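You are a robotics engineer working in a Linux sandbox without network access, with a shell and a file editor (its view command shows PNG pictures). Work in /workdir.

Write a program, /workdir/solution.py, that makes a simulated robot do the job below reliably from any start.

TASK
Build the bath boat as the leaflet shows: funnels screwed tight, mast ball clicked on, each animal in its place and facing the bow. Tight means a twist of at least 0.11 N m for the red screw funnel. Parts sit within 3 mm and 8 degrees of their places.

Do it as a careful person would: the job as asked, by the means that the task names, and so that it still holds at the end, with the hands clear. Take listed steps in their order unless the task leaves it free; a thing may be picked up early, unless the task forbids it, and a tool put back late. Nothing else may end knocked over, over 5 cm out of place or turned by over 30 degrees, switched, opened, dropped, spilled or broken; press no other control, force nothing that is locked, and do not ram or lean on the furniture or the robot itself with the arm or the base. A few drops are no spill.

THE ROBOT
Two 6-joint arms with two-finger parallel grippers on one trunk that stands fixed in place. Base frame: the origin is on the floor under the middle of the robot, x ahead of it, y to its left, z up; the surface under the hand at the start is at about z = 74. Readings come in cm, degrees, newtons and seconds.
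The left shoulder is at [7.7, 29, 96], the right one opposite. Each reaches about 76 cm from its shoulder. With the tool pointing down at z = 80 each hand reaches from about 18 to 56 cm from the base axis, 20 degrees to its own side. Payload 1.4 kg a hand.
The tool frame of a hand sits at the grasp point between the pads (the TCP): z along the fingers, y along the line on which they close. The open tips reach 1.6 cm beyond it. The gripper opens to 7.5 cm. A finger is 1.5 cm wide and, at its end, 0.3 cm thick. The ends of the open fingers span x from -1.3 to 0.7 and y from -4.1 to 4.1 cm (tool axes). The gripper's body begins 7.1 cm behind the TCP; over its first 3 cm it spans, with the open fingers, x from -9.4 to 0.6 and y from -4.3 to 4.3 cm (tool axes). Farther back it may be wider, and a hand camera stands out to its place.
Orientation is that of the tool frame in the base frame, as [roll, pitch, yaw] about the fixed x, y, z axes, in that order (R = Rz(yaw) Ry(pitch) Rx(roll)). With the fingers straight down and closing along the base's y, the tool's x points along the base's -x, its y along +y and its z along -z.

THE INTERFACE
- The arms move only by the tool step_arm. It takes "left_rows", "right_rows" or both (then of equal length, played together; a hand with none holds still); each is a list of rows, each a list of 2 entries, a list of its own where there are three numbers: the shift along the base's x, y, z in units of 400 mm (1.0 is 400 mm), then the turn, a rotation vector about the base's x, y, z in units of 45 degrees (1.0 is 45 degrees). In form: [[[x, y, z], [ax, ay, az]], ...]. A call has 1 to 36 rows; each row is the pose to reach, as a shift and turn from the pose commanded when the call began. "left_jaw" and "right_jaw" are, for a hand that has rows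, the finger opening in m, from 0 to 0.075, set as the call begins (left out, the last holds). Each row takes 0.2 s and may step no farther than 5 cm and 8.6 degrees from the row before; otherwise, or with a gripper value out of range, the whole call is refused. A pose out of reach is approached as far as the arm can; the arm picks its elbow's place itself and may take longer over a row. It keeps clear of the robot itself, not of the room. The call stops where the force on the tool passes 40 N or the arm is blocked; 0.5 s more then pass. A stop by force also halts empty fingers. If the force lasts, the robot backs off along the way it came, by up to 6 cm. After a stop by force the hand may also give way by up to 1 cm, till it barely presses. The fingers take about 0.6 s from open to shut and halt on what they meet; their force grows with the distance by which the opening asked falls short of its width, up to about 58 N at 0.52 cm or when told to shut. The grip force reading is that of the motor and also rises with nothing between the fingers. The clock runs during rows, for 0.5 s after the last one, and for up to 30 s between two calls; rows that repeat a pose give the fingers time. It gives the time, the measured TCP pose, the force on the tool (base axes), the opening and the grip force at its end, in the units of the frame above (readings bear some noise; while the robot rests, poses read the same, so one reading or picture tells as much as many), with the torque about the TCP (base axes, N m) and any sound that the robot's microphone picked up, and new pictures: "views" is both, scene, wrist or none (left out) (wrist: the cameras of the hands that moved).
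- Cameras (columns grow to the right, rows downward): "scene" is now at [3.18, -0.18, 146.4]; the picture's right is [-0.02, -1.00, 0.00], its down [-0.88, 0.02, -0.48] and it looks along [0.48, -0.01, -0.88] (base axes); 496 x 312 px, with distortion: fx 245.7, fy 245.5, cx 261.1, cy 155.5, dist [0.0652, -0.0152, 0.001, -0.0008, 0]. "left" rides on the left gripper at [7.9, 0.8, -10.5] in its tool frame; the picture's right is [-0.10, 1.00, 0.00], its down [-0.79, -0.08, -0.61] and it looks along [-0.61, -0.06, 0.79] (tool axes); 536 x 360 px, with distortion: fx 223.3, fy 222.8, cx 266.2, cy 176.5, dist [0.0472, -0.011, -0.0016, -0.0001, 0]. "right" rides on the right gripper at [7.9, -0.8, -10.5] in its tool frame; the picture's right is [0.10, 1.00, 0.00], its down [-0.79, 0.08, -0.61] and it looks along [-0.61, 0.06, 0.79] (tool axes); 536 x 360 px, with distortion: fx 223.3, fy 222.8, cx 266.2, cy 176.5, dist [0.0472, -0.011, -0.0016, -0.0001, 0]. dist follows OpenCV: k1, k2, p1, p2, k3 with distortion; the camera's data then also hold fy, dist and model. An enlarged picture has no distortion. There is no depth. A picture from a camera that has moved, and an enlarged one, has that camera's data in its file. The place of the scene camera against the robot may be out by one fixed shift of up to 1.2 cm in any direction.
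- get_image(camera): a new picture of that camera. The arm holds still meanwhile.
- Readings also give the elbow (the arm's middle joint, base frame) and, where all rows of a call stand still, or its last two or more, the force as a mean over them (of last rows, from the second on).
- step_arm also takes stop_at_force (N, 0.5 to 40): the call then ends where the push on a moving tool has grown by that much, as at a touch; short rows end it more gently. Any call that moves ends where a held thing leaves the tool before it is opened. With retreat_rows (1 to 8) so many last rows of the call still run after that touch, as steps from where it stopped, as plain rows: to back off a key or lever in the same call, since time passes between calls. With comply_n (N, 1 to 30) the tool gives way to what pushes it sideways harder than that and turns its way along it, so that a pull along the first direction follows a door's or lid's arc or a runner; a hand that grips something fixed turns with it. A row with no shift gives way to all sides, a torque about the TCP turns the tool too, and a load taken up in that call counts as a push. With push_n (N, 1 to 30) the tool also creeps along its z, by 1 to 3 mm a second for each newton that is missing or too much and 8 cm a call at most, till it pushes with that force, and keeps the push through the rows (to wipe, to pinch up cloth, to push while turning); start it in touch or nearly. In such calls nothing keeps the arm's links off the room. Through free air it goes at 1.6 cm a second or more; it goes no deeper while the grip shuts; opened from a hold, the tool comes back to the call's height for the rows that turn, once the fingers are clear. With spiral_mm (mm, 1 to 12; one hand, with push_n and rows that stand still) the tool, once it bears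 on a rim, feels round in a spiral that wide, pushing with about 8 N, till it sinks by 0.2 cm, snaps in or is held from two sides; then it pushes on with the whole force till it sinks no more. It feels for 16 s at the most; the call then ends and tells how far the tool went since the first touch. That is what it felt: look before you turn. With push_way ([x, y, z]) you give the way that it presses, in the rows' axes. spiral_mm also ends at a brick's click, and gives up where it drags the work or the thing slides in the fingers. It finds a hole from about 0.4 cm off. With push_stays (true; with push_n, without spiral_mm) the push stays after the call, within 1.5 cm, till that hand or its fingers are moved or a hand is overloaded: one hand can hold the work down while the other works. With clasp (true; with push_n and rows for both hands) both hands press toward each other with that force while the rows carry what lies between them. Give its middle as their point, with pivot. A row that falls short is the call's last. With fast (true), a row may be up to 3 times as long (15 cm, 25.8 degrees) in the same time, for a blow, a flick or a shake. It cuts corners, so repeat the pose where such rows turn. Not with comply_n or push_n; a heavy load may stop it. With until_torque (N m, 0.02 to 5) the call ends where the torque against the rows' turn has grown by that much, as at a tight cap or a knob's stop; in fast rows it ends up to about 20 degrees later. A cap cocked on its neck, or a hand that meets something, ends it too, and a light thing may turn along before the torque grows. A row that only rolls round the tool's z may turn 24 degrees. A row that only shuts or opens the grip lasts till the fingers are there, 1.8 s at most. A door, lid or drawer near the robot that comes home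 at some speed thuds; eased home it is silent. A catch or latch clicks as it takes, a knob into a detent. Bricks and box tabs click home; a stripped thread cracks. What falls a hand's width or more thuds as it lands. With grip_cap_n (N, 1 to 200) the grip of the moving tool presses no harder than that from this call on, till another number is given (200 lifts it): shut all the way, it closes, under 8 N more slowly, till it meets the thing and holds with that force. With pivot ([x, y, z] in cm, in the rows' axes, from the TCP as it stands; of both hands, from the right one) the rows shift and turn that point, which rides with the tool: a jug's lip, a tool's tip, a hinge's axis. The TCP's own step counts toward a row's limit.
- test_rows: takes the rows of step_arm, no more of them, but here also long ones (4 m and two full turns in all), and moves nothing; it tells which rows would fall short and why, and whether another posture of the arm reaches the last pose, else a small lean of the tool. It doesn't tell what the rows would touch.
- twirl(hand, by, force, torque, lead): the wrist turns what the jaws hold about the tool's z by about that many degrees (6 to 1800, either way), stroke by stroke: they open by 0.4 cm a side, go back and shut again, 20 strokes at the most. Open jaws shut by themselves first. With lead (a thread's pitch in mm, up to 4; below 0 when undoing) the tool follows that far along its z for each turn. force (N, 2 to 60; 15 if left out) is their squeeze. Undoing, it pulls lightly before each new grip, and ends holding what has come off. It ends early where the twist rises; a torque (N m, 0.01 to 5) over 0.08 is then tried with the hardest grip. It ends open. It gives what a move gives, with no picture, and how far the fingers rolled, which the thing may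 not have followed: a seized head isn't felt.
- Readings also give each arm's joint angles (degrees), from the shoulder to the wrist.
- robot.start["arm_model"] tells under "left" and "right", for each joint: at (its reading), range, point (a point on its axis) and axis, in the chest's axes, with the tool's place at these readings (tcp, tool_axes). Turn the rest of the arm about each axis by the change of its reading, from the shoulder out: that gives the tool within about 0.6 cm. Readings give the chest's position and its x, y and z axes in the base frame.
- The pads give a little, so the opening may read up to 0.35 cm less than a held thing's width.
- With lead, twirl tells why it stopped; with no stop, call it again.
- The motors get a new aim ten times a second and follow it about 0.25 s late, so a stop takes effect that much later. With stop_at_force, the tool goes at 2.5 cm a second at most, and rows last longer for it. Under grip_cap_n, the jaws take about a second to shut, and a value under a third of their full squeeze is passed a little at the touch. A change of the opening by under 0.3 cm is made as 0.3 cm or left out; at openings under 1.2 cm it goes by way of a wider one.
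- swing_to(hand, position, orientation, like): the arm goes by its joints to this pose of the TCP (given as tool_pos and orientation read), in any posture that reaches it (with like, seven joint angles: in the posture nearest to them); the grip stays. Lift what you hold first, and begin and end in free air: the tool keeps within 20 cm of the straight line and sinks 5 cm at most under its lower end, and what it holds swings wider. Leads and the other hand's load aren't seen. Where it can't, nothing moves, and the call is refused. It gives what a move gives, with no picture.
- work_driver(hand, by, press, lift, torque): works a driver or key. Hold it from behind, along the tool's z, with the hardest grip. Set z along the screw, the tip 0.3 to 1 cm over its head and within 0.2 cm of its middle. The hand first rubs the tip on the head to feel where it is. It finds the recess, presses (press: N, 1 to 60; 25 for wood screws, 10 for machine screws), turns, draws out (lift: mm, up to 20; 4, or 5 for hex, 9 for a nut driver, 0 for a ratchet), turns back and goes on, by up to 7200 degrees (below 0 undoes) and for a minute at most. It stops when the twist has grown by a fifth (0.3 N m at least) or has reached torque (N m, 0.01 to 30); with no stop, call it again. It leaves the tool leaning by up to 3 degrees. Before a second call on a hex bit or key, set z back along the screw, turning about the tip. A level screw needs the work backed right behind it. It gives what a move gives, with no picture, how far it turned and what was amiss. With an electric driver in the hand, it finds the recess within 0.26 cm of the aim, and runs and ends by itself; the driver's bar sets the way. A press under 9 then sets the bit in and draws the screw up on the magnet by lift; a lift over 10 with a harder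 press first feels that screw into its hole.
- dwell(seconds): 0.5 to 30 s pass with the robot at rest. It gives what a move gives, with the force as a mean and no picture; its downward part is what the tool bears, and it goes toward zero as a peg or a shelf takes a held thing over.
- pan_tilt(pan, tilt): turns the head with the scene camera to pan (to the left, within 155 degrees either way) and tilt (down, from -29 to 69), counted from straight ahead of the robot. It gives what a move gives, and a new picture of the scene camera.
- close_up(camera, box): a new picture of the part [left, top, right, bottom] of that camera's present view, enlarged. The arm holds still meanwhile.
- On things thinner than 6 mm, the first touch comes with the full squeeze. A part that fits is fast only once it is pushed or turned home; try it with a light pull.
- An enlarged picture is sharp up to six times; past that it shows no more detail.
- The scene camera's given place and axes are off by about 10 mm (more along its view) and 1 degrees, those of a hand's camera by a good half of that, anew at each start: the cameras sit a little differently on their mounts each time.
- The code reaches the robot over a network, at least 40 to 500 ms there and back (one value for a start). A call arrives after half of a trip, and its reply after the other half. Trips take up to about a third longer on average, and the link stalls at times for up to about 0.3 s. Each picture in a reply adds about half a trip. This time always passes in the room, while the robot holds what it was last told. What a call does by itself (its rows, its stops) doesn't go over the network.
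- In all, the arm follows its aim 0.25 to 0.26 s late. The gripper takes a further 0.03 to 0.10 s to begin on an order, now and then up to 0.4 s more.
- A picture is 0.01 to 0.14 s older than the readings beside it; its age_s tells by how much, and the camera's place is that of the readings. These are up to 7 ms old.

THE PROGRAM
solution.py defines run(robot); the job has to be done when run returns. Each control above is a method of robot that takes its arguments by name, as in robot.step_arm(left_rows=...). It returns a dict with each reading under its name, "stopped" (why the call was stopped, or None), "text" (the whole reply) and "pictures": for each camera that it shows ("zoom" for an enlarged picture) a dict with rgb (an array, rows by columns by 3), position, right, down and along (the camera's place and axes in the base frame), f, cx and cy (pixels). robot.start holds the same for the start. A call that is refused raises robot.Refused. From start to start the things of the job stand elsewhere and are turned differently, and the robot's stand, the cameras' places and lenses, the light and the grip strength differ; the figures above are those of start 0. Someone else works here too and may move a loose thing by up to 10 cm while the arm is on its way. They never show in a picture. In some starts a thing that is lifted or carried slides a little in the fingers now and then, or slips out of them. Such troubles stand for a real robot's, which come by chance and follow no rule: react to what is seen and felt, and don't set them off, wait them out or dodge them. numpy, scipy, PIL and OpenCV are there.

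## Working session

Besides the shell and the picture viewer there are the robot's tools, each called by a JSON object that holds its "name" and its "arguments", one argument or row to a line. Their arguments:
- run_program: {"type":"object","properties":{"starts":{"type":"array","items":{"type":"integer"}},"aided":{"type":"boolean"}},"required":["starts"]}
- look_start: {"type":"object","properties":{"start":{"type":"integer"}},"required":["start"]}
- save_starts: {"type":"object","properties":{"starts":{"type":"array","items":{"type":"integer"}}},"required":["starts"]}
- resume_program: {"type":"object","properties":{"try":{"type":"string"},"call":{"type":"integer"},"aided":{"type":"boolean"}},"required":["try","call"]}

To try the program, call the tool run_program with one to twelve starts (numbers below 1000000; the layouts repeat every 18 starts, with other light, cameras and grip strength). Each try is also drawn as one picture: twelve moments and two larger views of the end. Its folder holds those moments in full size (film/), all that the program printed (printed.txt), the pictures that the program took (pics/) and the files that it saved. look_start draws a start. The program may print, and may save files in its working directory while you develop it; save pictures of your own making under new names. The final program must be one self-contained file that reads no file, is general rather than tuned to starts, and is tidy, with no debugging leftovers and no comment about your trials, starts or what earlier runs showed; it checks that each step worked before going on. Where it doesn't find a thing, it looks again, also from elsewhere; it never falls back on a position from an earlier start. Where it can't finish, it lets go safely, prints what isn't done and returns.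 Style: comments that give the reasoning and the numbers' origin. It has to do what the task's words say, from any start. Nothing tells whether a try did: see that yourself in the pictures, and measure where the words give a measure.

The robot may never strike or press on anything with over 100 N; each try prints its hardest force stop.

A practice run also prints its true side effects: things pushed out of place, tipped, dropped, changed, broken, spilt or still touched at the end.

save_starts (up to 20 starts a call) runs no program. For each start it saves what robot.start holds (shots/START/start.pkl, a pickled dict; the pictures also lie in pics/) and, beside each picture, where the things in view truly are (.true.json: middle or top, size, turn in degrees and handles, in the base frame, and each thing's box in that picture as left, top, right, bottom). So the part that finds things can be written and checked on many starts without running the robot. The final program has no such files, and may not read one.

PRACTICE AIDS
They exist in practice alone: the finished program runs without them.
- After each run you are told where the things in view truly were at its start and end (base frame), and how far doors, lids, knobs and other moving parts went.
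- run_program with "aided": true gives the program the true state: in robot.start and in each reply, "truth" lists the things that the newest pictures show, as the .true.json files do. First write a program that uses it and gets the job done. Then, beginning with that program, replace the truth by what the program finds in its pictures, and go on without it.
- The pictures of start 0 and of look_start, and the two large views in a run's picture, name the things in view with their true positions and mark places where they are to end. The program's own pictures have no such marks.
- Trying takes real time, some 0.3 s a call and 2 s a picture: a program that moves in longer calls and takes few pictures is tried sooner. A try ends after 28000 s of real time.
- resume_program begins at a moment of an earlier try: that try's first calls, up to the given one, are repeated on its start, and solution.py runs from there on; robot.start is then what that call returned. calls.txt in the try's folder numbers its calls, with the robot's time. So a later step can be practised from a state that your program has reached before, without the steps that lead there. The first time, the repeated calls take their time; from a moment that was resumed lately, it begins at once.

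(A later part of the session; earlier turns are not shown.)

```bash
cd /workdir; cat src/70_handling.py
```

```text
# --------------------------------------------------------------------------
# Picking and placing
# --------------------------------------------------------------------------

PITCH = 0.2          # of the funnels' thread (cm), from how far they sink with each turn
THREAD = 1.2         # and its length
TIGHT = 0.2          # N m: nearly twice what is asked, since the twist is read only roughly
ROLL_FRICTION = 0.08  # what the wrist's torque reads while it turns freely


class Handler(Watcher):
    def make_way(self, arm):
        if self.other(arm).held is None:
            self.park(self.other(arm))

    def over(self, part, hand):
        """By how much the hand must rise for its fingertips to be level with the part's top."""
        return max(part.points()[:, 2].max() - apply(hand, (0, 0, 1.6))[2], 0) + 0.3

    def pick(self, part, seat, arms):
        """Takes the part with the arm and the grip that suit its seat."""
        kind = part.kind
        for _ in range(4):
            cost, arm, turn, k = self.best_grip(part, seat, arms)
            if cost == np.inf:
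                raise Trouble(f'the {part.name} is out of reach')
            planned = part.T @ kind.turns[turn] @ kind.approaches[k]
            self.make_way(arm)
            self.go(arm, lifted(arm, arm.posture(planned), min(self.over(part, planned), 7) + 2.5))
            arm.set_jaws(kind.widths[k] + 2 * SPARE)
            arm.stroke(arm.modelled(arm.target))
            self.refind(arm, part)
            goal = part.T @ kind.turns[turn] @ kind.approaches[k]
            change = difference(goal, planned)
            if length(change[:3]) < 1.5 and length(change[3:]) < 0.25 and self.pick_costs(arm, part, part.T)[turn, k] < np.inf:
                break
            arms = [arm] if self.best_grip(part, seat, [arm])[0] < cost + 2 else arms
        else:
            raise Trouble(f"the {part.name} doesn't keep still")
        q = arm.posture(goal)
        arm.stroke(arm.modelled(lifted(arm, q, self.over(part, goal) + 0.5)))
        arm.slide(arm.modelled(lifted(arm, q, 0.6)))
        arm.stroke(goal, free=False)
        miss = inverse(goal) @ arm.hand.T
        arm.settle()
        arm.set_jaws(0, 6, grip_cap_n=kind.squeeze)
        trace('grip', part, arm, cost, 'tilt', 180 - lean_of(goal), 'miss', miss[:3, 3], 'width', kind.widths[k], arm.opening,
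              np.degrees(q).round())
        if arm.opening < 0.6 * kind.widths[k] - 0.1:
            arm.set_jaws(kind.widths[k] + 2 * SPARE)
            raise Trouble(f'the fingers missed the {part.name}')
        # The pads centre the part between them and square it up; the rest of the miss stays.
        stays = pose(miss[:3, 3] * (1, 0, 1), rotation(rotation_vector(miss[:3, :3]) * (0, 1, 0)))
        part.parent, part.local, arm.held = arm.hand, inverse(kind.grips[k] @ stays), part
        arm.free_bias, arm.load_width, arm.taken_at = arm.bias.copy(), arm.opening, arm.q
        arm.load_doubt, arm.load_support = grip_doubt(part, (0.15, 0.06, 0.15), (1.5, 2, 3)), 0.0
        arm.slide(arm.modelled(lifted(arm, arm.target, 3)))
        self.check_load(arm)
        return arm

    def let_go(self, arm, seat):
        """Opens just enough, and leaves straight upward."""
        part, arm.bias = arm.held, arm.free_bias
        arm.settle()
        arm.set_jaws(arm.opening + 0.2 + 2 * RELEASE)
        part.attach(seat.support)
        part.local = raised(part.local, -max(misfit(part, seat)[0][2], 0) if seat.fall else 0)
        arm.held = None
        arm.slide(arm.modelled(lifted(arm, arm.target, min(self.over(part, arm.hand.T), 7) + 1.5)))

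    def place(self, arm, seat):
        part = arm.held
        costs = self.place_costs(arm, part, seat).ravel()
        if costs.min() == np.inf:
            raise Trouble(f"the {part.name} can't be put in place as it is held")
        part.local = part.local @ inverse(part.kind.turns[costs.argmin()])   # a turn that leaves it as it is

        def goal(height, aside=(0, 0), yaw=0):
            """The hand's pose with the part that far over its seat."""
            return seat.T @ upright(*aside, height, yaw) @ inverse(part.local)

        self.make_way(arm)
        self.go(arm, lifted(arm, arm.posture(goal(seat.entry + 1)), 2))
        if seat.support is None:
            arm.stroke(goal(1))
            self.check_load(arm)
            arm.stroke(goal(0.7))
            arm.slide(goal(-0.3), 0.3)
        else:
            part.home = seat.local
            self.hover(arm, seat, goal)
            {'funnel': self.screw, 'ball': self.click}.get(part.name, self.insert)(arm, seat, goal)
        self.let_go(arm, seat)
        self.confirm(arm, part, seat)

    def hover(self, arm, seat, goal):
        """Brings the held part to rest just over its seat."""
        part = arm.held
        for gap in (1.0, 0.7, 0.7, 0.7):
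            arm.stroke(goal(seat.entry + gap), tip=apply(part.T, seat.point))
            self.measure(arm, seat)
            shift, lean, turn = misfit(part, seat)
            if gap < 1 and length(shift[:2]) < 0.15 and lean < 2 and abs(turn) < 2:
                break

    def enter(self, arm, seat, goal, entered):
        """Comes down, with 2 N at most, till the part has entered. A miss leaves it resting on
        the rim, where it is measured to aim better. Gives the aim that worked."""
        part, aside = arm.held, np.zeros(2)
        for attempt in range(16):
            # The cameras may be half a millimetre out, so later tries feel round their aim.
            probe = 0.03 * math.sqrt(max(attempt - 2, 0)) * np.array([math.cos(2.4 * attempt), math.sin(2.4 * attempt)])
            arm.stroke(goal(seat.entry - 0.6, aside + probe), free=False, tip=apply(part.T, seat.point))
            trace('try', part, attempt, *misfit(part, seat), 'entry', seat.entry, 'aside', aside, probe)
            if misfit(part, seat)[0][2] > seat.entry - 0.36:
                self.measure(arm, seat, resting=True)
            shift = misfit(part, seat)[0]
            if entered(shift):
                return aside + probe
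            aside -= np.clip(0.3 * (shift[:2] - probe), -0.1, 0.1)
        raise Trouble(f"the {part.name} doesn't find its place")

    def insert(self, arm, seat, goal):
        aside = self.enter(arm, seat, goal, lambda shift: shift[2] < seat.entry - 0.36)
        arm.slide(goal(seat.fall or -0.4, aside), 0.4)
        trace('down', arm.held, *misfit(arm.held, seat))

    def click(self, arm, seat, goal):
        """Presses the ball on, harder and harder till it is heard to take."""
        self.enter(arm, seat, goal, lambda shift: shift[2] < seat.entry - 0.36)
        arm.settle()
        arm.set_jaws(0, 3, grip_cap_n=200)
        for force in range(4, 41, 4):
            reply = arm.bear([force - 2, force, force])
            trace('press', force, arm.force, *misfit(arm.held, seat), np.degrees(arm.q - arm.target).round(1))
            if 'snap' in reply['text'] or 'click' in reply['text']:
                break
        arm.bear(np.linspace(force, 0, 5))
        self.measure(arm, seat)

    def screw(self, arm, seat, goal):
        """Runs the funnel down in half turns of the hand, then tightens it."""
        part, height = arm.held, THREAD
        self.enter(arm, seat, goal, lambda shift: length(shift[:2]) < 0.08)

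        def turn(angles, **options):
            arm.follow([arm.posture(goal(height + PITCH * angle / 360, yaw=angle)) for angle in angles], **options)

        for stroke in range(24):
            yaw, seated = yaw_of(arm.hand.T), False
            try:   # slowly near the end, where the stop comes a quarter of a second late
                turn(np.linspace(0, -SWEEP, 24 if height > 0.3 else 46)[1:], force=1.5, until_torque=0.06)
            except Stopped:
                seated = True
            angle = wrapped(yaw_of(arm.hand.T) - yaw + 90) - 90
            grip = part.local
            part.parent, part.local = seat.support, raised(seat.local, height + PITCH * angle / 360)
            support = self.locate(arm, part, spread((0.03, 0.03, 0.06), (0.5, 0.5, 0.01)))
            height, part.parent, part.local = misfit(part, seat)[0][2], arm.hand, grip
            trace('turn', angle, 'twist', arm.twist, 'height', height)
            arm.settle()
            arm.set_jaws(arm.load_width + 2 * SPARE)
            turn(np.linspace(angle, 0, 24))
            arm.stroke(goal(height))
            arm.settle()
            arm.set_jaws(0, 6, grip_cap_n=40 if seated else 12)
            # The boat would turn along at 0.13 N m; 10 N from above hold it for three times that.
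            if seated and height < 0.25:
                arm.bear([3, 6, 10])
                twists = [0]
                for angle in range(-3, -90, -3):
                    turn([angle + 1.5, angle], force=10)
                    twists.append(arm.twist - ROLL_FRICTION)
                    trace('tighten', angle, arm.twist, arm.force, np.degrees(arm.q - arm.target).round(1))
                    if min(twists[-2:]) > TIGHT:
                        arm.settle()
                        arm.bear([6, 3, 0])
                        return
                raise Trouble("the funnel doesn't get tight")
        raise Trouble("the funnel doesn't go down")
```

```bash
cd /workdir; cat src/65_watch.py
```

```text
# --------------------------------------------------------------------------
# Measuring while working: the hand, what it holds and the boat against each other
# --------------------------------------------------------------------------

def about_point(doubt, lever):
    """A doubt given about a point, as that of a frame whose origin lies lever from the point."""
    M = np.eye(6)
    M[:3, 3:] = np.cross(np.eye(3), lever).T
    return M @ doubt @ M.T


def grip_doubt(part, shift, turn):
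    """Doubt of a held part's pose in the hand's axes: it turns about the pads."""
    return about_point(spread(shift, turn), part.local[:3, 3] - (0, 0, 1))


def levelled(T):
    return upright(T[0, 3], T[1, 3], TABLE, yaw_of(T))


def misfit(part, seat):
    """How far the part is from its seat: the shift of its entering point in the seat's axes,
    its lean and its turn."""
    T = inverse(seat.T) @ part.T
    turn = 0.0 if part.kind.symmetry == ROUND else wrapped(yaw_of(T), part.kind.symmetry)
    return apply(T, seat.point) - seat.point, lean_of(T), turn


class Watcher(Planner):
    def look(self, arm, points, head=True):
        """The hand's whole picture and its enlargement of the points; the head's as well."""
        return [arm.eye.whole(), arm.eye.zoom(points, 1)] + ([self.head.zoom(points, 4)] if head else [])

    def fit(self, arm, doubts, pictures, things, reaches):
        fit = Fit(doubts, [(pictures, things, self.scenery())], reaches, 160)
        if arm.hand in doubts:
            arm.keep_drift()
        return fit

    def check_table(self):
        """Someone else works here too: are the loose parts that the head sees still in their places?"""
        blockers = [arm_spheres(arm, arm.q[None], arm.opening, arm.held) for arm in self.arms]
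        middles = np.vstack([middles[0] for middles, _ in blockers]
                            + [np.linspace(*arm.linkage.joints(arm.q)[:2], 6) for arm in self.arms])
        radii = np.concatenate([radii for _, radii in blockers] + [[6] * 12]) + 1.5
        eye = self.head.frame.T[:3, 3]
        loose = [part for part in self.parts if part.known and part.parent is None and not part.done and np.all(
            np.linalg.norm(np.cross(middles - eye, unit(part.T[:3, 3] - eye)), axis=1) > radii + part.kind.girth)]
        for side in (1, -1):
            parts = [part for part in loose if side * part.T[1, 3] >= 0]
            picture = self.head.zoom(np.vstack([part.points() for part in parts]), 3) if parts else None
            for part in parts:
                share = colour_share(picture, part, self.scenery())
                trace('share', part, share, part.share)
                if share < 0.4 * part.share:
                    part.known = False
                part.share = share
        if not all(part.known for part in loose):
            raise Trouble('something has been moved')

    def refind(self, arm, part):
        """With the hand over a loose part, see exactly where it stands. Someone may have moved it."""
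        others, expected = self.scenery(), part.local
        if part.parent is None:
            merit = recognise(arm.eye.zoom(part.points(), 2), part, others, 1.8, 12 if part.kind.radius > 10 else 180,
                              {arm.hand: self.hand_doubt(arm, 1.5) + spread((0, 0, 0.15))})
            arm.keep_drift()
        else:
            merit = self.locate(arm, part, spread(0.2, 3))
        trace('refind', part, merit, difference(part.local, expected))
        if merit < 0.35:
            part.known = False
            raise Trouble(f"the {part.name} isn't where it was")

    def see_load(self, arm, pictures):
        """Follow the held part in the fingers. If it no longer fits, it may have slid."""
        part = arm.held
        doubt = arm.load_doubt + grip_doubt(part, 0.02, 0.4)
        fit = self.fit(arm, {part: doubt}, pictures, [part], (0.3, 0.12, 0.05))
        best = fit.support(part)[0], part.local, doubt
        if best[0] < (0.85 * arm.load_support or 0.65):
            fit.undo()
            start = part.local
            for slide, swing in ((0, 0), (0.5, 0), (0.2, 14), (0.2, -14), (0.2, 30), (0.2, -30)):
                if abs(swing) > 20 and best[0] > 0.6:
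                    break
                part.local = pose((0, 0, 1 + slide), about('y', swing)) @ pose((0, 0, -1)) @ start
                wide = grip_doubt(part, (0.4, 0.15, 0.4), (4, 12, 8))
                fit = self.fit(arm, {part: wide}, pictures, [part], (0.7, 0.3, 0.12, 0.05))
                trace('slid?', part, fit.support(part)[0], difference(part.local, start))
                if fit.support(part)[0] > best[0] + (0.15 if slide or swing else 0.04):
                    best = fit.support(part)[0], part.local, wide
        arm.load_support, part.local, doubt = best
        trace('load', part, arm.load_support, fit)
        if arm.load_support < 0.3:
            part.known = False
            raise Trouble(f"the {part.name} isn't in the fingers")
        return doubt

    def check_load(self, arm):
        self.see_load(arm, self.look(arm, arm.held.points(), False))

    def boat_doubts(self, arm, support):
        """The boat may have been nudged, and each part on it has a little play."""
        doubts = {arm.hand: self.hand_doubt(arm, 2)}
        for part in support.lineage() + [self.deck] * self.deck.done:
            if part is self.hull:
                part.local, doubts[part] = levelled(part.local), on_table(0.4, 2)
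            else:
                part.local, doubts[part] = part.home, spread((0.04, 0.04, 0.02), (0.5, 0.5, 1.5))
        return doubts

    def measure(self, arm, seat, resting=False):
        """The held part against its seat. One camera is unsure of distances; where the part
        rests on the rim of its hole, that settles them."""
        part = arm.held
        near = np.linalg.norm(part.kind.points - seat.point, axis=1) < 6
        pictures = self.look(arm, np.vstack([part.points()[near], apply(raised(seat.T, seat.entry), [seat.point])]))
        doubt = self.see_load(arm, pictures[:2])
        doubts = self.boat_doubts(arm, seat.support)
        things = [frame for frame in doubts if frame is not arm.hand]
        self.fit(arm, doubts, pictures, things, (0.8, 0.3))
        doubts = {frame: value / 4 for frame, value in doubts.items()}
        if resting:
            up = seat.T[:3, 2] @ arm.hand.T[:3, :3]
            h = np.concatenate([up, np.cross(part.local[:3, :3] @ seat.point, up)])
            gain = doubt @ h / (h @ doubt @ h + 0.03 ** 2)
            part.local = nudged(part.local, gain * (seat.entry - misfit(part, seat)[0][2]))
            doubt = doubt - np.outer(gain, h @ doubt)
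        fit = self.fit(arm, {part: doubt, **doubts}, pictures, [part] + things, (0.12, 0.05))
        arm.load_doubt = fit.doubt(part)
        trace('measure', part, *misfit(part, seat), ['%.2f' % fit.support(thing)[0] for thing in [part] + things],
              'drift', arm.drift, fit)

    def locate(self, arm, part, doubt, guesses=None):
        """A part on the boat, and the boat itself. Gives the share of its edges that were found."""
        pictures = self.look(arm, part.points())
        doubts = self.boat_doubts(arm, part.parent)
        things = [frame for frame in doubts if frame is not arm.hand]
        self.fit(arm, doubts, pictures, things, (0.8, 0.3))
        best = (-1, None)
        for part.local in guesses or [part.local]:
            fit = self.fit(arm, {**doubts, part: doubt}, pictures, things + [part], (0.5, 0.2, 0.08))
            best = max(best, (fit.support(part)[0], part.local), key=lambda entry: entry[0])
            trace('locate', part, part.local, fit.support(part)[0], 'hull', fit.support(self.hull)[0], self.hull.T, fit)
        support, part.local = best
        return support

    def confirm(self, arm, part, seat):
        """After letting go: is the part where it should be?"""
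        if seat.support is None:
            part.local = levelled(part.local)
            fit = self.fit(arm, {arm.hand: self.hand_doubt(arm), part: on_table(0.5, 5)}, self.look(arm, part.points()),
                           [part], (0.5, 0.2, 0.08))
            support = fit.support(part)[0]
        elif part.name == 'wheel':   # it may have spun on its axle, which doesn't matter
            spins = [part.home @ pose(seat.point, about('y', angle)) @ pose(-seat.point) for angle in (0, 15, 30, -15)]
            support = self.locate(arm, part, about_point(spread(0.2, (3, 8, 3)), -seat.point), spins)
            part.local = pose(apply(part.local, seat.point) - seat.point, about('z', yaw_of(part.local)))
        else:
            support = self.locate(arm, part, spread(0.2, 3))
        shift, lean, turn = misfit(part, seat)
        trace('confirm', part, shift, lean, turn, support)
        if support < 0.45:
            part.known = False
            raise Trouble(f"the {part.name} isn't where it was put")
        if seat.support is not None and (length(shift) > 0.26 or lean > 7 or abs(turn) > 7):
            raise Trouble(f"the {part.name} isn't seated")
```

```bash
cd /workdir; cat src/10_geom.py src/20_mesh.py src/25_shapes.py src/35_parts.py
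```

```text
import itertools
import math

import cv2
import numpy as np

cv2.setNumThreads(1)

TABLE = 74.0   # height of the table top in the base frame (cm)


# --------------------------------------------------------------------------
# Poses: 4 x 4 matrices in cm. Angles given as numbers are degrees.
# --------------------------------------------------------------------------

def rotation(vector):
    return cv2.Rodrigues(np.asarray(vector, float))[0]


def rotation_vector(R):
    v = 0.5 * np.array([R[2, 1] - R[1, 2], R[0, 2] - R[2, 0], R[1, 0] - R[0, 1]])
    sine, cosine = math.sqrt(v @ v), 0.5 * (R[0, 0] + R[1, 1] + R[2, 2] - 1)
    if cosine < -0.99:
        return cv2.Rodrigues(np.ascontiguousarray(R))[0].ravel()
    return v * (math.atan2(sine, cosine) / sine if sine > 1e-9 else 1.0)


def about(axis, degrees):
    return rotation(np.eye(3)['xyz'.index(axis)] * math.radians(degrees))


def pose(p=(0, 0, 0), R=None):
    T = np.eye(4)
    T[:3, 3] = p
    if R is not None:
        T[:3, :3] = R
    return T


def upright(x, y, z, yaw=0.0):
    return pose((x, y, z), about('z', yaw))


def inverse(T):
    return pose(-T[:3, :3].T @ T[:3, 3], T[:3, :3].T)


def apply(T, points):
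    return np.asarray(points, float) @ T[:3, :3].T + T[:3, 3]


def shifted(T, d):
    return pose(T[:3, 3] + d, T[:3, :3])


def raised(T, dz):
    return shifted(T, (0, 0, dz))


def difference(A, B):
    """Shift (cm) and turn (rad) that take pose B to pose A, in their common axes."""
    return np.concatenate([A[:3, 3] - B[:3, 3], rotation_vector(A[:3, :3] @ B[:3, :3].T)])


def nudged(T, d):
    return pose(T[:3, 3] + d[:3], rotation(d[3:]) @ T[:3, :3])


def between(A, B, share):
    return nudged(A, difference(B, A) * share)


def yaw_of(T):
    return math.degrees(math.atan2(T[1, 0], T[0, 0]))


def lean_of(T):
    return math.degrees(math.acos(min(1.0, max(-1.0, T[2, 2]))))


def wrapped(degrees, period=360.0):
    return (degrees + period / 2) % period - period / 2


def length(v):
    return float(np.linalg.norm(v))


def unit(v):
    return v / np.maximum(np.linalg.norm(v, axis=-1, keepdims=True), 1e-12)


def hand_pose(p, yaw=0.0, tilt=0.0):
    """Fingers down, closing level. At yaw 0 the camera is on the robot's side; a positive
    tilt swings the fingertips away from the camera, which adds reach."""
    return pose(p, about('z', yaw) @ about('y', -tilt) @ np.diag([-1.0, 1.0, -1.0]))


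# --------------------------------------------------------------------------
# Shapes: meshes whose outlines and creases are compared with the pictures
# --------------------------------------------------------------------------

# Colours as they look once the table has been made neutral grey (RGB).
PAINTS = {
    'table': (100, 100, 100), 'blue': (34, 66, 112), 'cream': (166, 153, 128),
    'white': (168, 164, 156), 'steel': (140, 140, 138), 'black': (42, 41, 41),
    'red': (124, 38, 33), 'green': (42, 100, 54), 'yellow': (160, 128, 36),
    'orange': (150, 76, 33), 'tan': (136, 100, 62), 'brown': (84, 52, 31),
    'navy': (32, 44, 60), 'shade': (90, 82, 65), 'stripes': (160, 104, 98), 'any': (55, 55, 55)}
PAINT = {name: n for n, name in enumerate(PAINTS)}


def circle(r, x=0.0, y=0.0, n=32):
    a = np.arange(n) * 2 * np.pi / n
    return np.column_stack([x + r * np.cos(a), y + r * np.sin(a)])


def rectangle(dx, dy, x=0.0, y=0.0, radius=0.0):
    signs = [(1, 1), (-1, 1), (-1, -1), (1, -1)]
    if not radius:
        return np.array(signs) * (dx / 2, dy / 2) + (x, y)
    arcs = [circle(radius, sx * (dx / 2 - radius), sy * (dy / 2 - radius), 20)[np.arange(5 * k, 5 * k + 6) % 20]
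            for k, (sx, sy) in enumerate(signs)]
    return np.vstack(arcs) + (x, y)


def level(outline, z):
    return np.column_stack([outline, np.full(len(outline), z)])


class Shape:
    """Faces hide things; edges are what is looked for. Each edge knows the face to its left
    and to its right as seen from outside."""

    def __init__(self):
        self.vertices = np.zeros((0, 3))
        self.triangles = np.zeros((0, 3), int)
        self.face_paint = np.zeros(0, int)
        self.edges = np.zeros((0, 2), int)
        self.normals = np.zeros((0, 2, 3))
        self.paints = np.zeros((0, 2), int)
        self.sharp = np.zeros(0, bool)

    def _add(self, vertices, triangles, face_paint, edges, normals, paints, sharp):
        n = len(self.vertices)
        self.vertices = np.vstack([self.vertices, vertices])
        self.triangles = np.vstack([self.triangles, triangles + n])
        self.face_paint = np.concatenate([self.face_paint, face_paint])
        self.edges = np.vstack([self.edges, edges + n])
        self.normals = np.vstack([self.normals, normals])
        self.paints = np.vstack([self.paints, paints])
        self.sharp = np.concatenate([self.sharp, sharp])
        return self

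    def loft(self, rings, paint, T=None, creases=True):
        """A skin over rings (anticlockwise seen from above, from the bottom up), closed at
        both ends. paint is one name, or one for each band between two rings."""
        rings = np.array(rings, float)
        bands = [paint] * (len(rings) - 1) if isinstance(paint, str) else list(paint)
        bands = np.array([PAINT[name] for name in [bands[0]] + bands + [bands[-1]]])
        ends = [np.broadcast_to(ring.mean(0), (1,) + ring.shape) for ring in (rings[0], rings[-1])]
        V = np.concatenate([ends[0], rings, ends[1]])
        if T is not None:
            V = apply(T, V)
        m, n = V.shape[:2]
        at = np.arange(m * n).reshape(m, n)
        after, W = np.roll(at, -1, 1), np.roll(V, -1, 1)
        area = np.cross(W[1:] - V[:-1], V[1:] - W[:-1])
        N, colour = unit(area), np.repeat(bands[:, None], n, 1)
        triangles = np.concatenate([np.stack([at[:-1], after[:-1], after[1:]], -1)[1:],
                                    np.stack([at[:-1], after[1:], at[1:]], -1)[:-1]]).reshape(-1, 3)
        face_paint = np.concatenate([colour[1:], colour[:-1]]).ravel()
        edges = np.concatenate([np.stack([at[1:-1], after[1:-1]], -1),
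                                np.stack([at[1:-2], at[2:-1]], -1)]).reshape(-1, 2)
        normals = np.concatenate([np.stack([N[1:], N[:-1]], 2),
                                  np.stack([np.roll(N, 1, 1), N], 2)[1:-1]]).reshape(-1, 2, 3)
        paints = np.concatenate([np.stack([colour[1:], colour[:-1]], -1),
                                 np.stack([colour, colour], -1)[1:-1]]).reshape(-1, 2)
        bend = np.sum(normals[:, 0] * normals[:, 1], 1)
        sharp = (creases & (bend < 0.6)) | (paints[:, 0] != paints[:, 1])
        return self._add(V.reshape(-1, 3), triangles, face_paint, edges, normals, paints, sharp)

    def lathe(self, profile, paint, T=None, n=32, creases=True):
        """A body of revolution from (radius, height) pairs."""
        return self.loft([level(circle(max(r, 1e-3), n=n), z) for r, z in profile], paint, T, creases)

    def ring(self, profile, paint, T=None, creases=True):
        """A body of revolution with a hole: the profile is a closed loop."""
        first, n = len(self.triangles), 32
        self.lathe(list(profile) + [profile[0]], paint, T, n, creases)
        lids = first + len(profile) * n + np.arange(2 * n)
        self.triangles, self.face_paint = np.delete(self.triangles, lids, 0), np.delete(self.face_paint, lids)
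        return self

    def prism(self, outline, bottom, top, paint, T=None):
        return self.loft([level(outline, bottom), level(outline, top)], paint, T)

    def ball(self, centre, r, paint, n=12):
        a = np.linspace(0, np.pi, n // 2 + 2)
        return self.lathe(np.column_stack([r * np.sin(a), -r * np.cos(a)]), paint, pose(centre), n, False)

    def mark(self, outline, z, inside, outside, T=None, filled=False):
        """A closed line on a flat face: the rim of a hole or of a painted patch. Filled, it
        also counts as the background of other things."""
        T = np.eye(4) if T is None else T
        n = len(outline)
        edges = np.column_stack([np.arange(n), np.roll(np.arange(n), -1)])
        fan = np.insert(edges[1:-1], 0, 0, axis=1)[:n * filled]
        return self._add(apply(T, level(outline, z)), fan, np.full(len(fan), PAINT[inside]), edges,
                         np.tile(T[:3, 2], (n, 2, 1)), np.tile([PAINT[inside], PAINT[outside]], (n, 1)),
                         np.ones(n, bool))
# --------------------------------------------------------------------------
# The parts' shapes (cm), measured in close-up pictures. Each stands on z = 0;
# on the boat x points to the bow and y to port.
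# --------------------------------------------------------------------------

POSTS = (-10.2, -4.8)                                   # x of the hull's two posts
SOCKETS = {'fox': (0.1, 2.8), 'lion': (0.1, -2.8), 'giraffe': (9.7, 0.0)}
FUR = {'fox': 'orange', 'lion': 'tan', 'giraffe': 'yellow'}   # also the colour of its socket
MAST_X = 4.8
DECK_TOP, SOCKET_DEPTH, PEG = 1.40, 1.0, 0.90            # PEG: height of a body's square neck peg
FORWARD = about('y', 90)      # takes a shape's axis to x
SIDEWAYS = about('x', 90)     # takes a shape's y to z


def boat_outline(port_side):
    half = np.array(port_side, float)
    return np.vstack([half * (1, -1), half[-2::-1]])


GUNWALE = boat_outline([(-14, 6), (2.93, 6), (7.49, 5.19), (11.28, 3.20), (14, 0)])


def hull_shape():
    keel = boat_outline([(-14, 5.04), (1.79, 5.04), (5.80, 4.07), (8.67, 2.33), (11.05, 0)])
    wall = boat_outline([(1, -1), (-0.1, -1), (-0.3, -1), (-0.7, -0.8), (-1.4, 0)]) * 0.45
    s = Shape().loft([level(keel, 0), level(GUNWALE, 4.5), level(GUNWALE + wall, 4.5), level(keel + wall, 0.45)],
                     'blue')
    s.sharp[3 * len(keel):4 * len(keel)] = False
    for x in POSTS:
        s.lathe([(0.49, 0.2), (0.49, 11.97), (0.29, 12.30)], 'blue', pose((x, 0, 0)), 24)
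    for y in (2.7, -3.9):
        for side, end in ((-1, -18.5), (1, -14)):
            cheek = [(end, 2.78), (-16.8 + side * 0.45, 2.78), (-16.8 + side * 0.45, 4.08),
                     (-16.8 + side * 0.73, 4.5), (end, 4.5)]
            s.prism(np.array(cheek[::-side]), y, y + 1.2, 'blue', pose(R=SIDEWAYS))
        s.prism(rectangle(4.5, 1.13, -16.25, 2.215), y, y + 1.2, 'blue', pose(R=SIDEWAYS))
    middle, long, wide, rib, stub, top = 1.50, 5.20, 2.40, 0.30, 1.38, 1.25   # the ballast's cradle
    for sx in (1, -1):
        s.prism(rectangle(rib, wide + 2 * rib, middle + sx * (long + rib) / 2), 0.4, top, 'blue')
        for sy in (1, -1):
            s.prism(rectangle(stub, rib, middle + sx * (long - stub) / 2, sy * (wide + rib) / 2), 0.4, top, 'blue')
    return s


def deck_shape():
    top = DECK_TOP
    s = Shape().prism(GUNWALE, 0, top, 'cream').mark(circle(1.46, MAST_X), top, 'shade', 'cream')
    for side in (1, -1):
        s.prism(rectangle(15.95, 0.46, -5.50, side * 5.61), top, 2.8, 'white')
    for x in POSTS:
        s.mark(circle(0.57, x), top, 'shade', 'cream')
    frame, socket = 3.07, 1.90
    for animal, place in SOCKETS.items():
        s.mark(rectangle(frame, frame, *place), top + 0.01, FUR[animal], 'cream', filled=True)
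        s.mark(rectangle(socket, socket, *place), top + 0.02, 'shade', FUR[animal], filled=True)
    return s


def cabin_shape():
    long, wide = 8.77, 5.17
    s = Shape().prism(rectangle(long, wide, radius=0.54), 0, 4, 'white')
    for x in (-2.7, 2.7):
        s.mark(circle(0.57, x), 4, 'shade', 'white')
    for yaw in (0, 90, 180, 270):
        T = upright(0, 0, 2.33, yaw) @ pose(R=FORWARD)
        wall = (wide if yaw % 180 else long) / 2
        for y in np.array([-1, 0, 1] if yaw % 180 else [0]) * 2.60:
            s.mark(circle(0.86, 0, y, 24), wall + 0.04, 'yellow', 'white', T)
            s.mark(circle(0.58, 0, y, 24), wall + 0.08, 'navy', 'yellow', T)
    return s


def roof_shape():
    s = Shape().prism(rectangle(9.6, 5.8, radius=0.86), 0, 1, 'green')
    for x in (-2.7, 2.7):
        s.mark(circle(0.57, x), 1, 'green', 'green')
    return s


def ballast_shape():
    long, wide, high, bevel = 4.97, 2.17, 1.60, 0.10
    side, lid = rectangle(long, wide, radius=0.18), rectangle(long - 2 * bevel, wide - 2 * bevel, radius=0.1)
    return Shape().loft([level(lid, 0), level(side, bevel), level(side, high - bevel), level(lid, high)], 'steel')


def wheel_shape():
    """It rests on two of its six paddles, with the axle along y."""
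    T = pose((0, 0, 2.11), SIDEWAYS)
    axle, reach, rim, inner = 0.39, 2.38, 2.01, 1.59
    s = Shape().lathe([(axle - 0.1, -4.3), (axle, -4.2), (axle, 4.2), (axle - 0.1, 4.3)], 'white', T, 20)
    s.prism(circle(0.91, n=12), -2.5, 2.5, 'red', T)
    for k in range(6):
        s.prism(rectangle(reach - 0.4, 0.24, reach / 2 + 0.2), -2.5, 2.5, 'red', T @ upright(0, 0, 0, 60 * k))
    for z in (-2.5, 2.3):
        s.ring([(inner, z), (rim, z), (rim, z + 0.2), (inner, z + 0.2)], 'red', T)
    return s


def funnel_shape():
    foot, cap, band = 1.20, 1.23, 2.57
    return Shape().lathe([(foot, 0), (foot, band), (cap, band + 0.001), (cap, 3.6), (0.9, 3.6)],
                         ['red', 'black', 'black', 'black'])


def ball_shape():
    radius, middle = 1.07, 0.89
    a = np.linspace(math.acos(middle / radius), np.pi, 14)
    return Shape().lathe(np.column_stack([radius * np.sin(a), middle - radius * np.cos(a)]), 'red', creases=False)


def mast_shape():
    foot, step, shaft, shoulder, top = 1.40, 1.52, 0.49, 8.46, 0.32
    return Shape().lathe([(foot, 0), (foot, step), (shaft, step), (shaft, shoulder), (top, shoulder),
                          (top, 12.40), (0.16, 12.7)], 'brown')


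def buoy_shape():
    a = np.arange(16) * np.pi / 8
    return Shape().ring(list(np.column_stack([1.25 + 0.63 * np.sin(a), 0.59 * (1 - np.cos(a))])), 'stripes',
                        creases=False)


def pennant_shape():
    flange, step, tube, bore = 1.10, 0.48, 0.75, 0.37
    s = Shape().lathe([(flange, 0), (flange, step), (tube, step), (tube, 3), (bore, 3), (bore, 1)], 'yellow')
    return s.prism(np.array([(-3.78, 2.08), (-0.6, 0.75), (-0.6, 3.00)]), -0.1, 0.1, 'yellow', pose(R=SIDEWAYS))


def body_shape(animal):
    profile = [(1.20, 1.00), (1.40, 1.40), (1.40, 2.80), (0.90, 3.80)]
    if animal == 'giraffe':
        profile.append((0.75, profile[-1][1] + 2.2))
    plinth, peg, tip, neck = 1.80, 0.80, 0.66, profile[-1][1]
    s = Shape().prism(rectangle(plinth, plinth), 0, profile[0][1], FUR[animal]).lathe(profile, FUR[animal])
    return s.loft([level(rectangle(peg, peg), neck), level(rectangle(peg, peg), neck + 0.80),
                   level(rectangle(tip, tip), neck + PEG)], FUR[animal])


def head_shape(animal):
    fur = FUR[animal]
    s = Shape().lathe([(0.96, 0), (1.27, 0.33), (1.37, 0.60), (1.40, 1.19), (1.29, 1.85), (0.97, 2.28),
                       (0.60, 2.55), (0, 2.70)], fur, creases=False)
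    tip, snout, nose = {'fox': (0.25, 2.25, 2.41), 'giraffe': (0.50, 2.20, 2.18), 'lion': (0.50, 1.68, 1.68)}[animal]
    s.lathe([(0.68, 1.15), (tip, snout)], 'white', pose((0, 0, 0.98), FORWARD), 20, False)
    s.ball((nose, 0, 1.07), 0.20, 'black')
    for side in (1, -1):
        s.ball((1.1, side * 0.6, 1.8), 0.15, 'black')
        if animal == 'fox':
            s.loft([level(circle(0.47, 0, side * 0.75, 12), 2.03), level(circle(0.05, 0, side * 0.75, 12), 3.36)],
                   fur, creases=False)
        if animal == 'giraffe':
            s.ball((0, side * 1.12, 2.30), 0.34, fur).ball((0, side * 0.42, 3.25), 0.24, 'brown')
            s.prism(circle(0.13, 0, side * 0.42, 10), 2.5, 3.2, fur)
        if animal == 'lion':
            s.ball((0.32, side * 0.66, 2.38), 0.36, fur)
    if animal == 'lion':
        mane = circle(1, n=24) * np.tile([1.77, 1.62], 12)[:, None]
        s.prism(mane, -0.30, 0.30, 'brown', pose((-0.34, 0, 1.75), FORWARD))
    return s


# A finger in the tool's axes, from its root to its tip: z, x of its back and of its front
# (camera) edge, y of its inner and of its outer face.
FINGER = np.array([(-6.45, -7.0, 0.65, 0.41, 2.30), (-3.95, -5.45, 0.62, 0.25, 1.86),
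                   (-2.45, -4.05, 0.60, 0.15, 1.25), (-1.25, -2.95, 0.58, 0.08, 0.77),
                   (0.37, -1.55, 0.57, 0.00, 0.49), (1.45, -0.31, 0.54, 0.01, 0.31),
                   (1.60, -0.27, 0.50, 0.06, 0.16)])


def finger_shape(side):
    rings = [level((np.array([(front, inner), (front, outer), (back, min(outer, inner + 0.15)), (back, inner)])
                    * (1, side))[::side], z) for z, back, front, inner, outer in FINGER]
    s = Shape().loft(rings, ['any'] + ['black'] * (len(rings) - 2))
    s.sharp[:] = False
    return s


def hand_shape():
    """The gripper's body, wrist and camera, only as something that hides other things."""
    s = Shape().prism(rectangle(10.6, 10, -4.1), -11, -6.6, 'any').prism(circle(3.6, -4.4, n=10), -27, -11, 'any')
    s.prism(circle(0.8, n=6), 0, 8.5, 'any', pose((-1.5, 0, -13.2), about('y', 78)))
    return s.prism(rectangle(4, 4.4, 8.3), -13.6, -9.8, 'any')
# --------------------------------------------------------------------------
# What the planner knows of each kind of part
# --------------------------------------------------------------------------

TILTS = (-30, -22, -12, 0, 10, 20, 30, 38, 45, 50, 54, 58, 62)
ROUND = 15   # a round part is tried in steps of this many degrees


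def grips(at, width, yaws, depths, cost=0.0, leans=(0,), askew=0, tilts=TILTS):
    """Rows of (the hand's pose in the part's axes before it shuts, and after, width, cost). The
    point at lies between the pads, depth (cm) from the fingertips; deeper and more upright grips
    hold better. At yaw 0 the fingers close along the part's y; a lean turns the hand about the
    part's x. A part with flat sides may be taken askew by some degrees: it squares up."""
    rows = []
    for yaw, tilt, depth, lean, skew in itertools.product(yaws, tilts, depths, leans, {0, askew, -askew}):
        hand = pose(R=about('x', lean)) @ hand_pose((0, 0, 0), yaw, tilt) @ pose((0.1, 0, depth - 1.6))
        slant = math.radians(abs(skew))
        rows.append((upright(*at, skew) @ hand, pose(at) @ hand, width / math.cos(slant) + 1.5 * math.tan(slant),
                     cost + (tilt / 30) ** 2 + (lean / 25) ** 2 + 0.6 * (max(depths) - depth) + 8 * slant))
    return rows


def cylinder(radius, bottom, top, x=0.0, y=0.0):
    return x, y, bottom, top, radius, radius, radius


class Kind:
    """blocks: upright boxes (x, y, bottom, top, half length, half width, corner radius) that
    enclose the part. symmetry: the smallest turn about z that leaves it as it is."""

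    def __init__(self, shape, blocks, symmetry, holds, squeeze=25):
        self.squeeze = squeeze
        self.shape, self.blocks, self.symmetry = shape, np.array(blocks, np.float32), symmetry
        self.approaches, self.grips, self.widths, self.costs = [np.array(column) for column in zip(*holds)]
        self.turns = np.array([upright(0, 0, 0, yaw) for yaw in range(0, 360, symmetry)])
        low, high = shape.vertices.min(0), shape.vertices.max(0)
        self.middle, self.height = (low + high) / 2, high[2]
        self.radius = np.linalg.norm(shape.vertices - self.middle, axis=1).max()
        # What a first search goes by: its colours, the height of its bulk and its half width.
        self.paints = [paint for paint in np.unique(shape.face_paint) if paint != PAINT['black']
                       and (paint != PAINT['white'] or np.all(shape.face_paint == paint))]
        self.grey = all(length(PAINT_FEATURES[paint, 1:]) < 0.1 for paint in self.paints)
        self.bulk = 0.7 if self.height > 4 * (high - low)[1] else min(self.height / 2, 2.5)
        self.girth = (high - low)[:2].min() / 2
        # Points along its edges stand for it where distances are checked.
        points = np.linspace(*shape.vertices[shape.edges.T], 13).reshape(-1, 3)
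        cells = np.round(points / (0.7 + self.radius / 12)).astype(int)
        self.points = points[np.unique(cells, axis=0, return_index=True)[1]]


def all_kinds():
    around = range(0, 360, 15)
    kinds = {
        'hull': Kind(hull_shape(),
                     [(-3, 0, 0, 0.4, 11, 5, 0), (-13.8, 0, 0, 4.5, 0.25, 6, 0), (10.3, 0, 0, 4.5, 3.5, 3.9, 3.2)]
                     + [cylinder(0.5, 0, 12.3, x) for x in POSTS]
                     + [block for y in (1, -1) for block in
                        [(-5.5, 5.5 * y, 0, 4.5, 8.5, 0.55, 0), (5.2, 5 * y, 0, 4.5, 2.4, 0.8, 0),
                         (-16.25, 3.3 * y, 1.6, 4.5, 2.25, 0.6, 0)]], 360,
                     grips((POSTS[1], 0, 9), 1.0, around, (1.8,))
                     + grips((POSTS[0], 0, 9), 1.0, (75, 90, 105, 255, 270, 285), (1.8,), 3)
                     + grips((12.3, 0, 3.9), 3.2, (0, 180), (0.6,), 8), 200),
        'deck': Kind(deck_shape(),
                     [(-5.5, 0, 0, 1.46, 8.5, 6, 0), (4, 0, 0, 1.46, 8, 5.7, 4.5), (11, 0, 0, 1.46, 3, 2.6, 2.4)]
                     + [(-5.5, 5.6 * y, 1.46, 2.8, 8, 0.23, 0) for y in (1, -1)], 360,
                     # By either rail, abreast of its centre of gravity.
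                     [row for y in (5.6, -5.6) for row in grips((-1.8, y, 2.25), 0.45, (0, 180), (0.6,))], 200),
        'wheel': Kind(wheel_shape(),
                      [(0, 0, 0, 4.2, 1.3, 2.5, 0), (0, 0, 1.9, 2.3, 2.4, 2.5, 0), (0, 0, 1.7, 2.5, 0.4, 4.3, 0)], 180,
                      grips((0, 0, 3.7), 5, (0,), (0.7,), askew=20) + grips((0, 0, 2.1), 4.8, (90,), (0.6,), 3)),
        'ballast': Kind(ballast_shape(), [(0, 0, 0, 1.6, 2.5, 1.1, 0)], 180,
                        grips((0, 0, 1.1), 2.2, (0,), (0.6,), askew=25) + grips((0, 0, 1.3), 5, (90,), (0.4,), 5)),
        'cabin': Kind(cabin_shape(), [(0, 0, 0, 4, 4.4, 2.6, 0.5)], 180,
                      grips((0, 0, 2.6), 5.2, (0,), (0.8, 1.4), askew=22)),
        'roof': Kind(roof_shape(), [(0, 0, 0, 1, 4.8, 2.9, 0.8)], 180,
                     grips((0, 0, 0.6), 5.8, (0,), (0.3, 0.45), askew=16)),
        'funnel': Kind(funnel_shape(), [cylinder(1.2, 0, 3.6)], ROUND, grips((0, 0, 2.2), 2.4, (0,), (0.8, 1.4))),
        'mast': Kind(mast_shape(), [cylinder(1.4, 0, 1.5), cylinder(0.5, 0, 8.4), cylinder(0.33, 0, 12.7)], ROUND,
                     grips((0, 0, 7.4), 1.0, (0,), (1.2,))),
        'buoy': Kind(buoy_shape(), [cylinder(1.88, 0, 1.2)], ROUND, grips((0, 0, 0.6), 3.75, (0,), (0.3, 0.45))),
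        'pennant': Kind(pennant_shape(), [cylinder(1.1, 0, 0.5), cylinder(0.75, 0, 3), (-2.2, 0, 1.2, 3, 1.6, 0.1, 0)],
                        360, grips((0, 0, 2.1), 1.5, [y for y in around if abs(wrapped(y, 180)) <= 30], (0.7, 1.3))),
        'ball': Kind(ball_shape(), [cylinder(1.07, 0, 1.95)], ROUND, grips((0, 0, 0.9), 2.15, (0,), (0.45, 0.65)))}
    for animal in SOCKETS:
        neck = 6.0 if animal == 'giraffe' else 3.8
        kinds[animal + ' body'] = Kind(
            body_shape(animal), [cylinder(1.4, 0, 3.2), cylinder(0.9, 0, neck), cylinder(0.5, 0, neck + 1)], 90,
            grips((0, 0, 2.3), 2.8, range(0, 90, 15), (0.5, 0.8))
            + grips((0, 0, neck + 0.55), 0.85, (0,), (0.3,), 2, askew=30))
        # The fingers keep off the muzzle; the lion is held by the rim of its mane.
        if animal == 'lion':
            holds = grips((-0.3, 0, 1.7), 3.45, (-15, 0, 15, 165, 180, 195), (0.6, 0.9), 0, (-24, -12, 0, 12, 24))
        else:
            holds = grips((0, 0, 1.3), 2.8, [y for y in around if abs(wrapped(y, 180)) <= 45], (0.6, 0.9))
        kinds[animal + ' head'] = Kind(
            head_shape(animal), [cylinder(1.4, 0, 2.6), (1.6, 0, 0.3, 1.7, 0.8, 0.55, 0), (-0.2, 0, 2, 3.5, 0.5, 1.1, 0)],
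            360, holds + grips((0.3, 0, 1.3), 3.7, around, (0.6,), 6))
    return kinds
```

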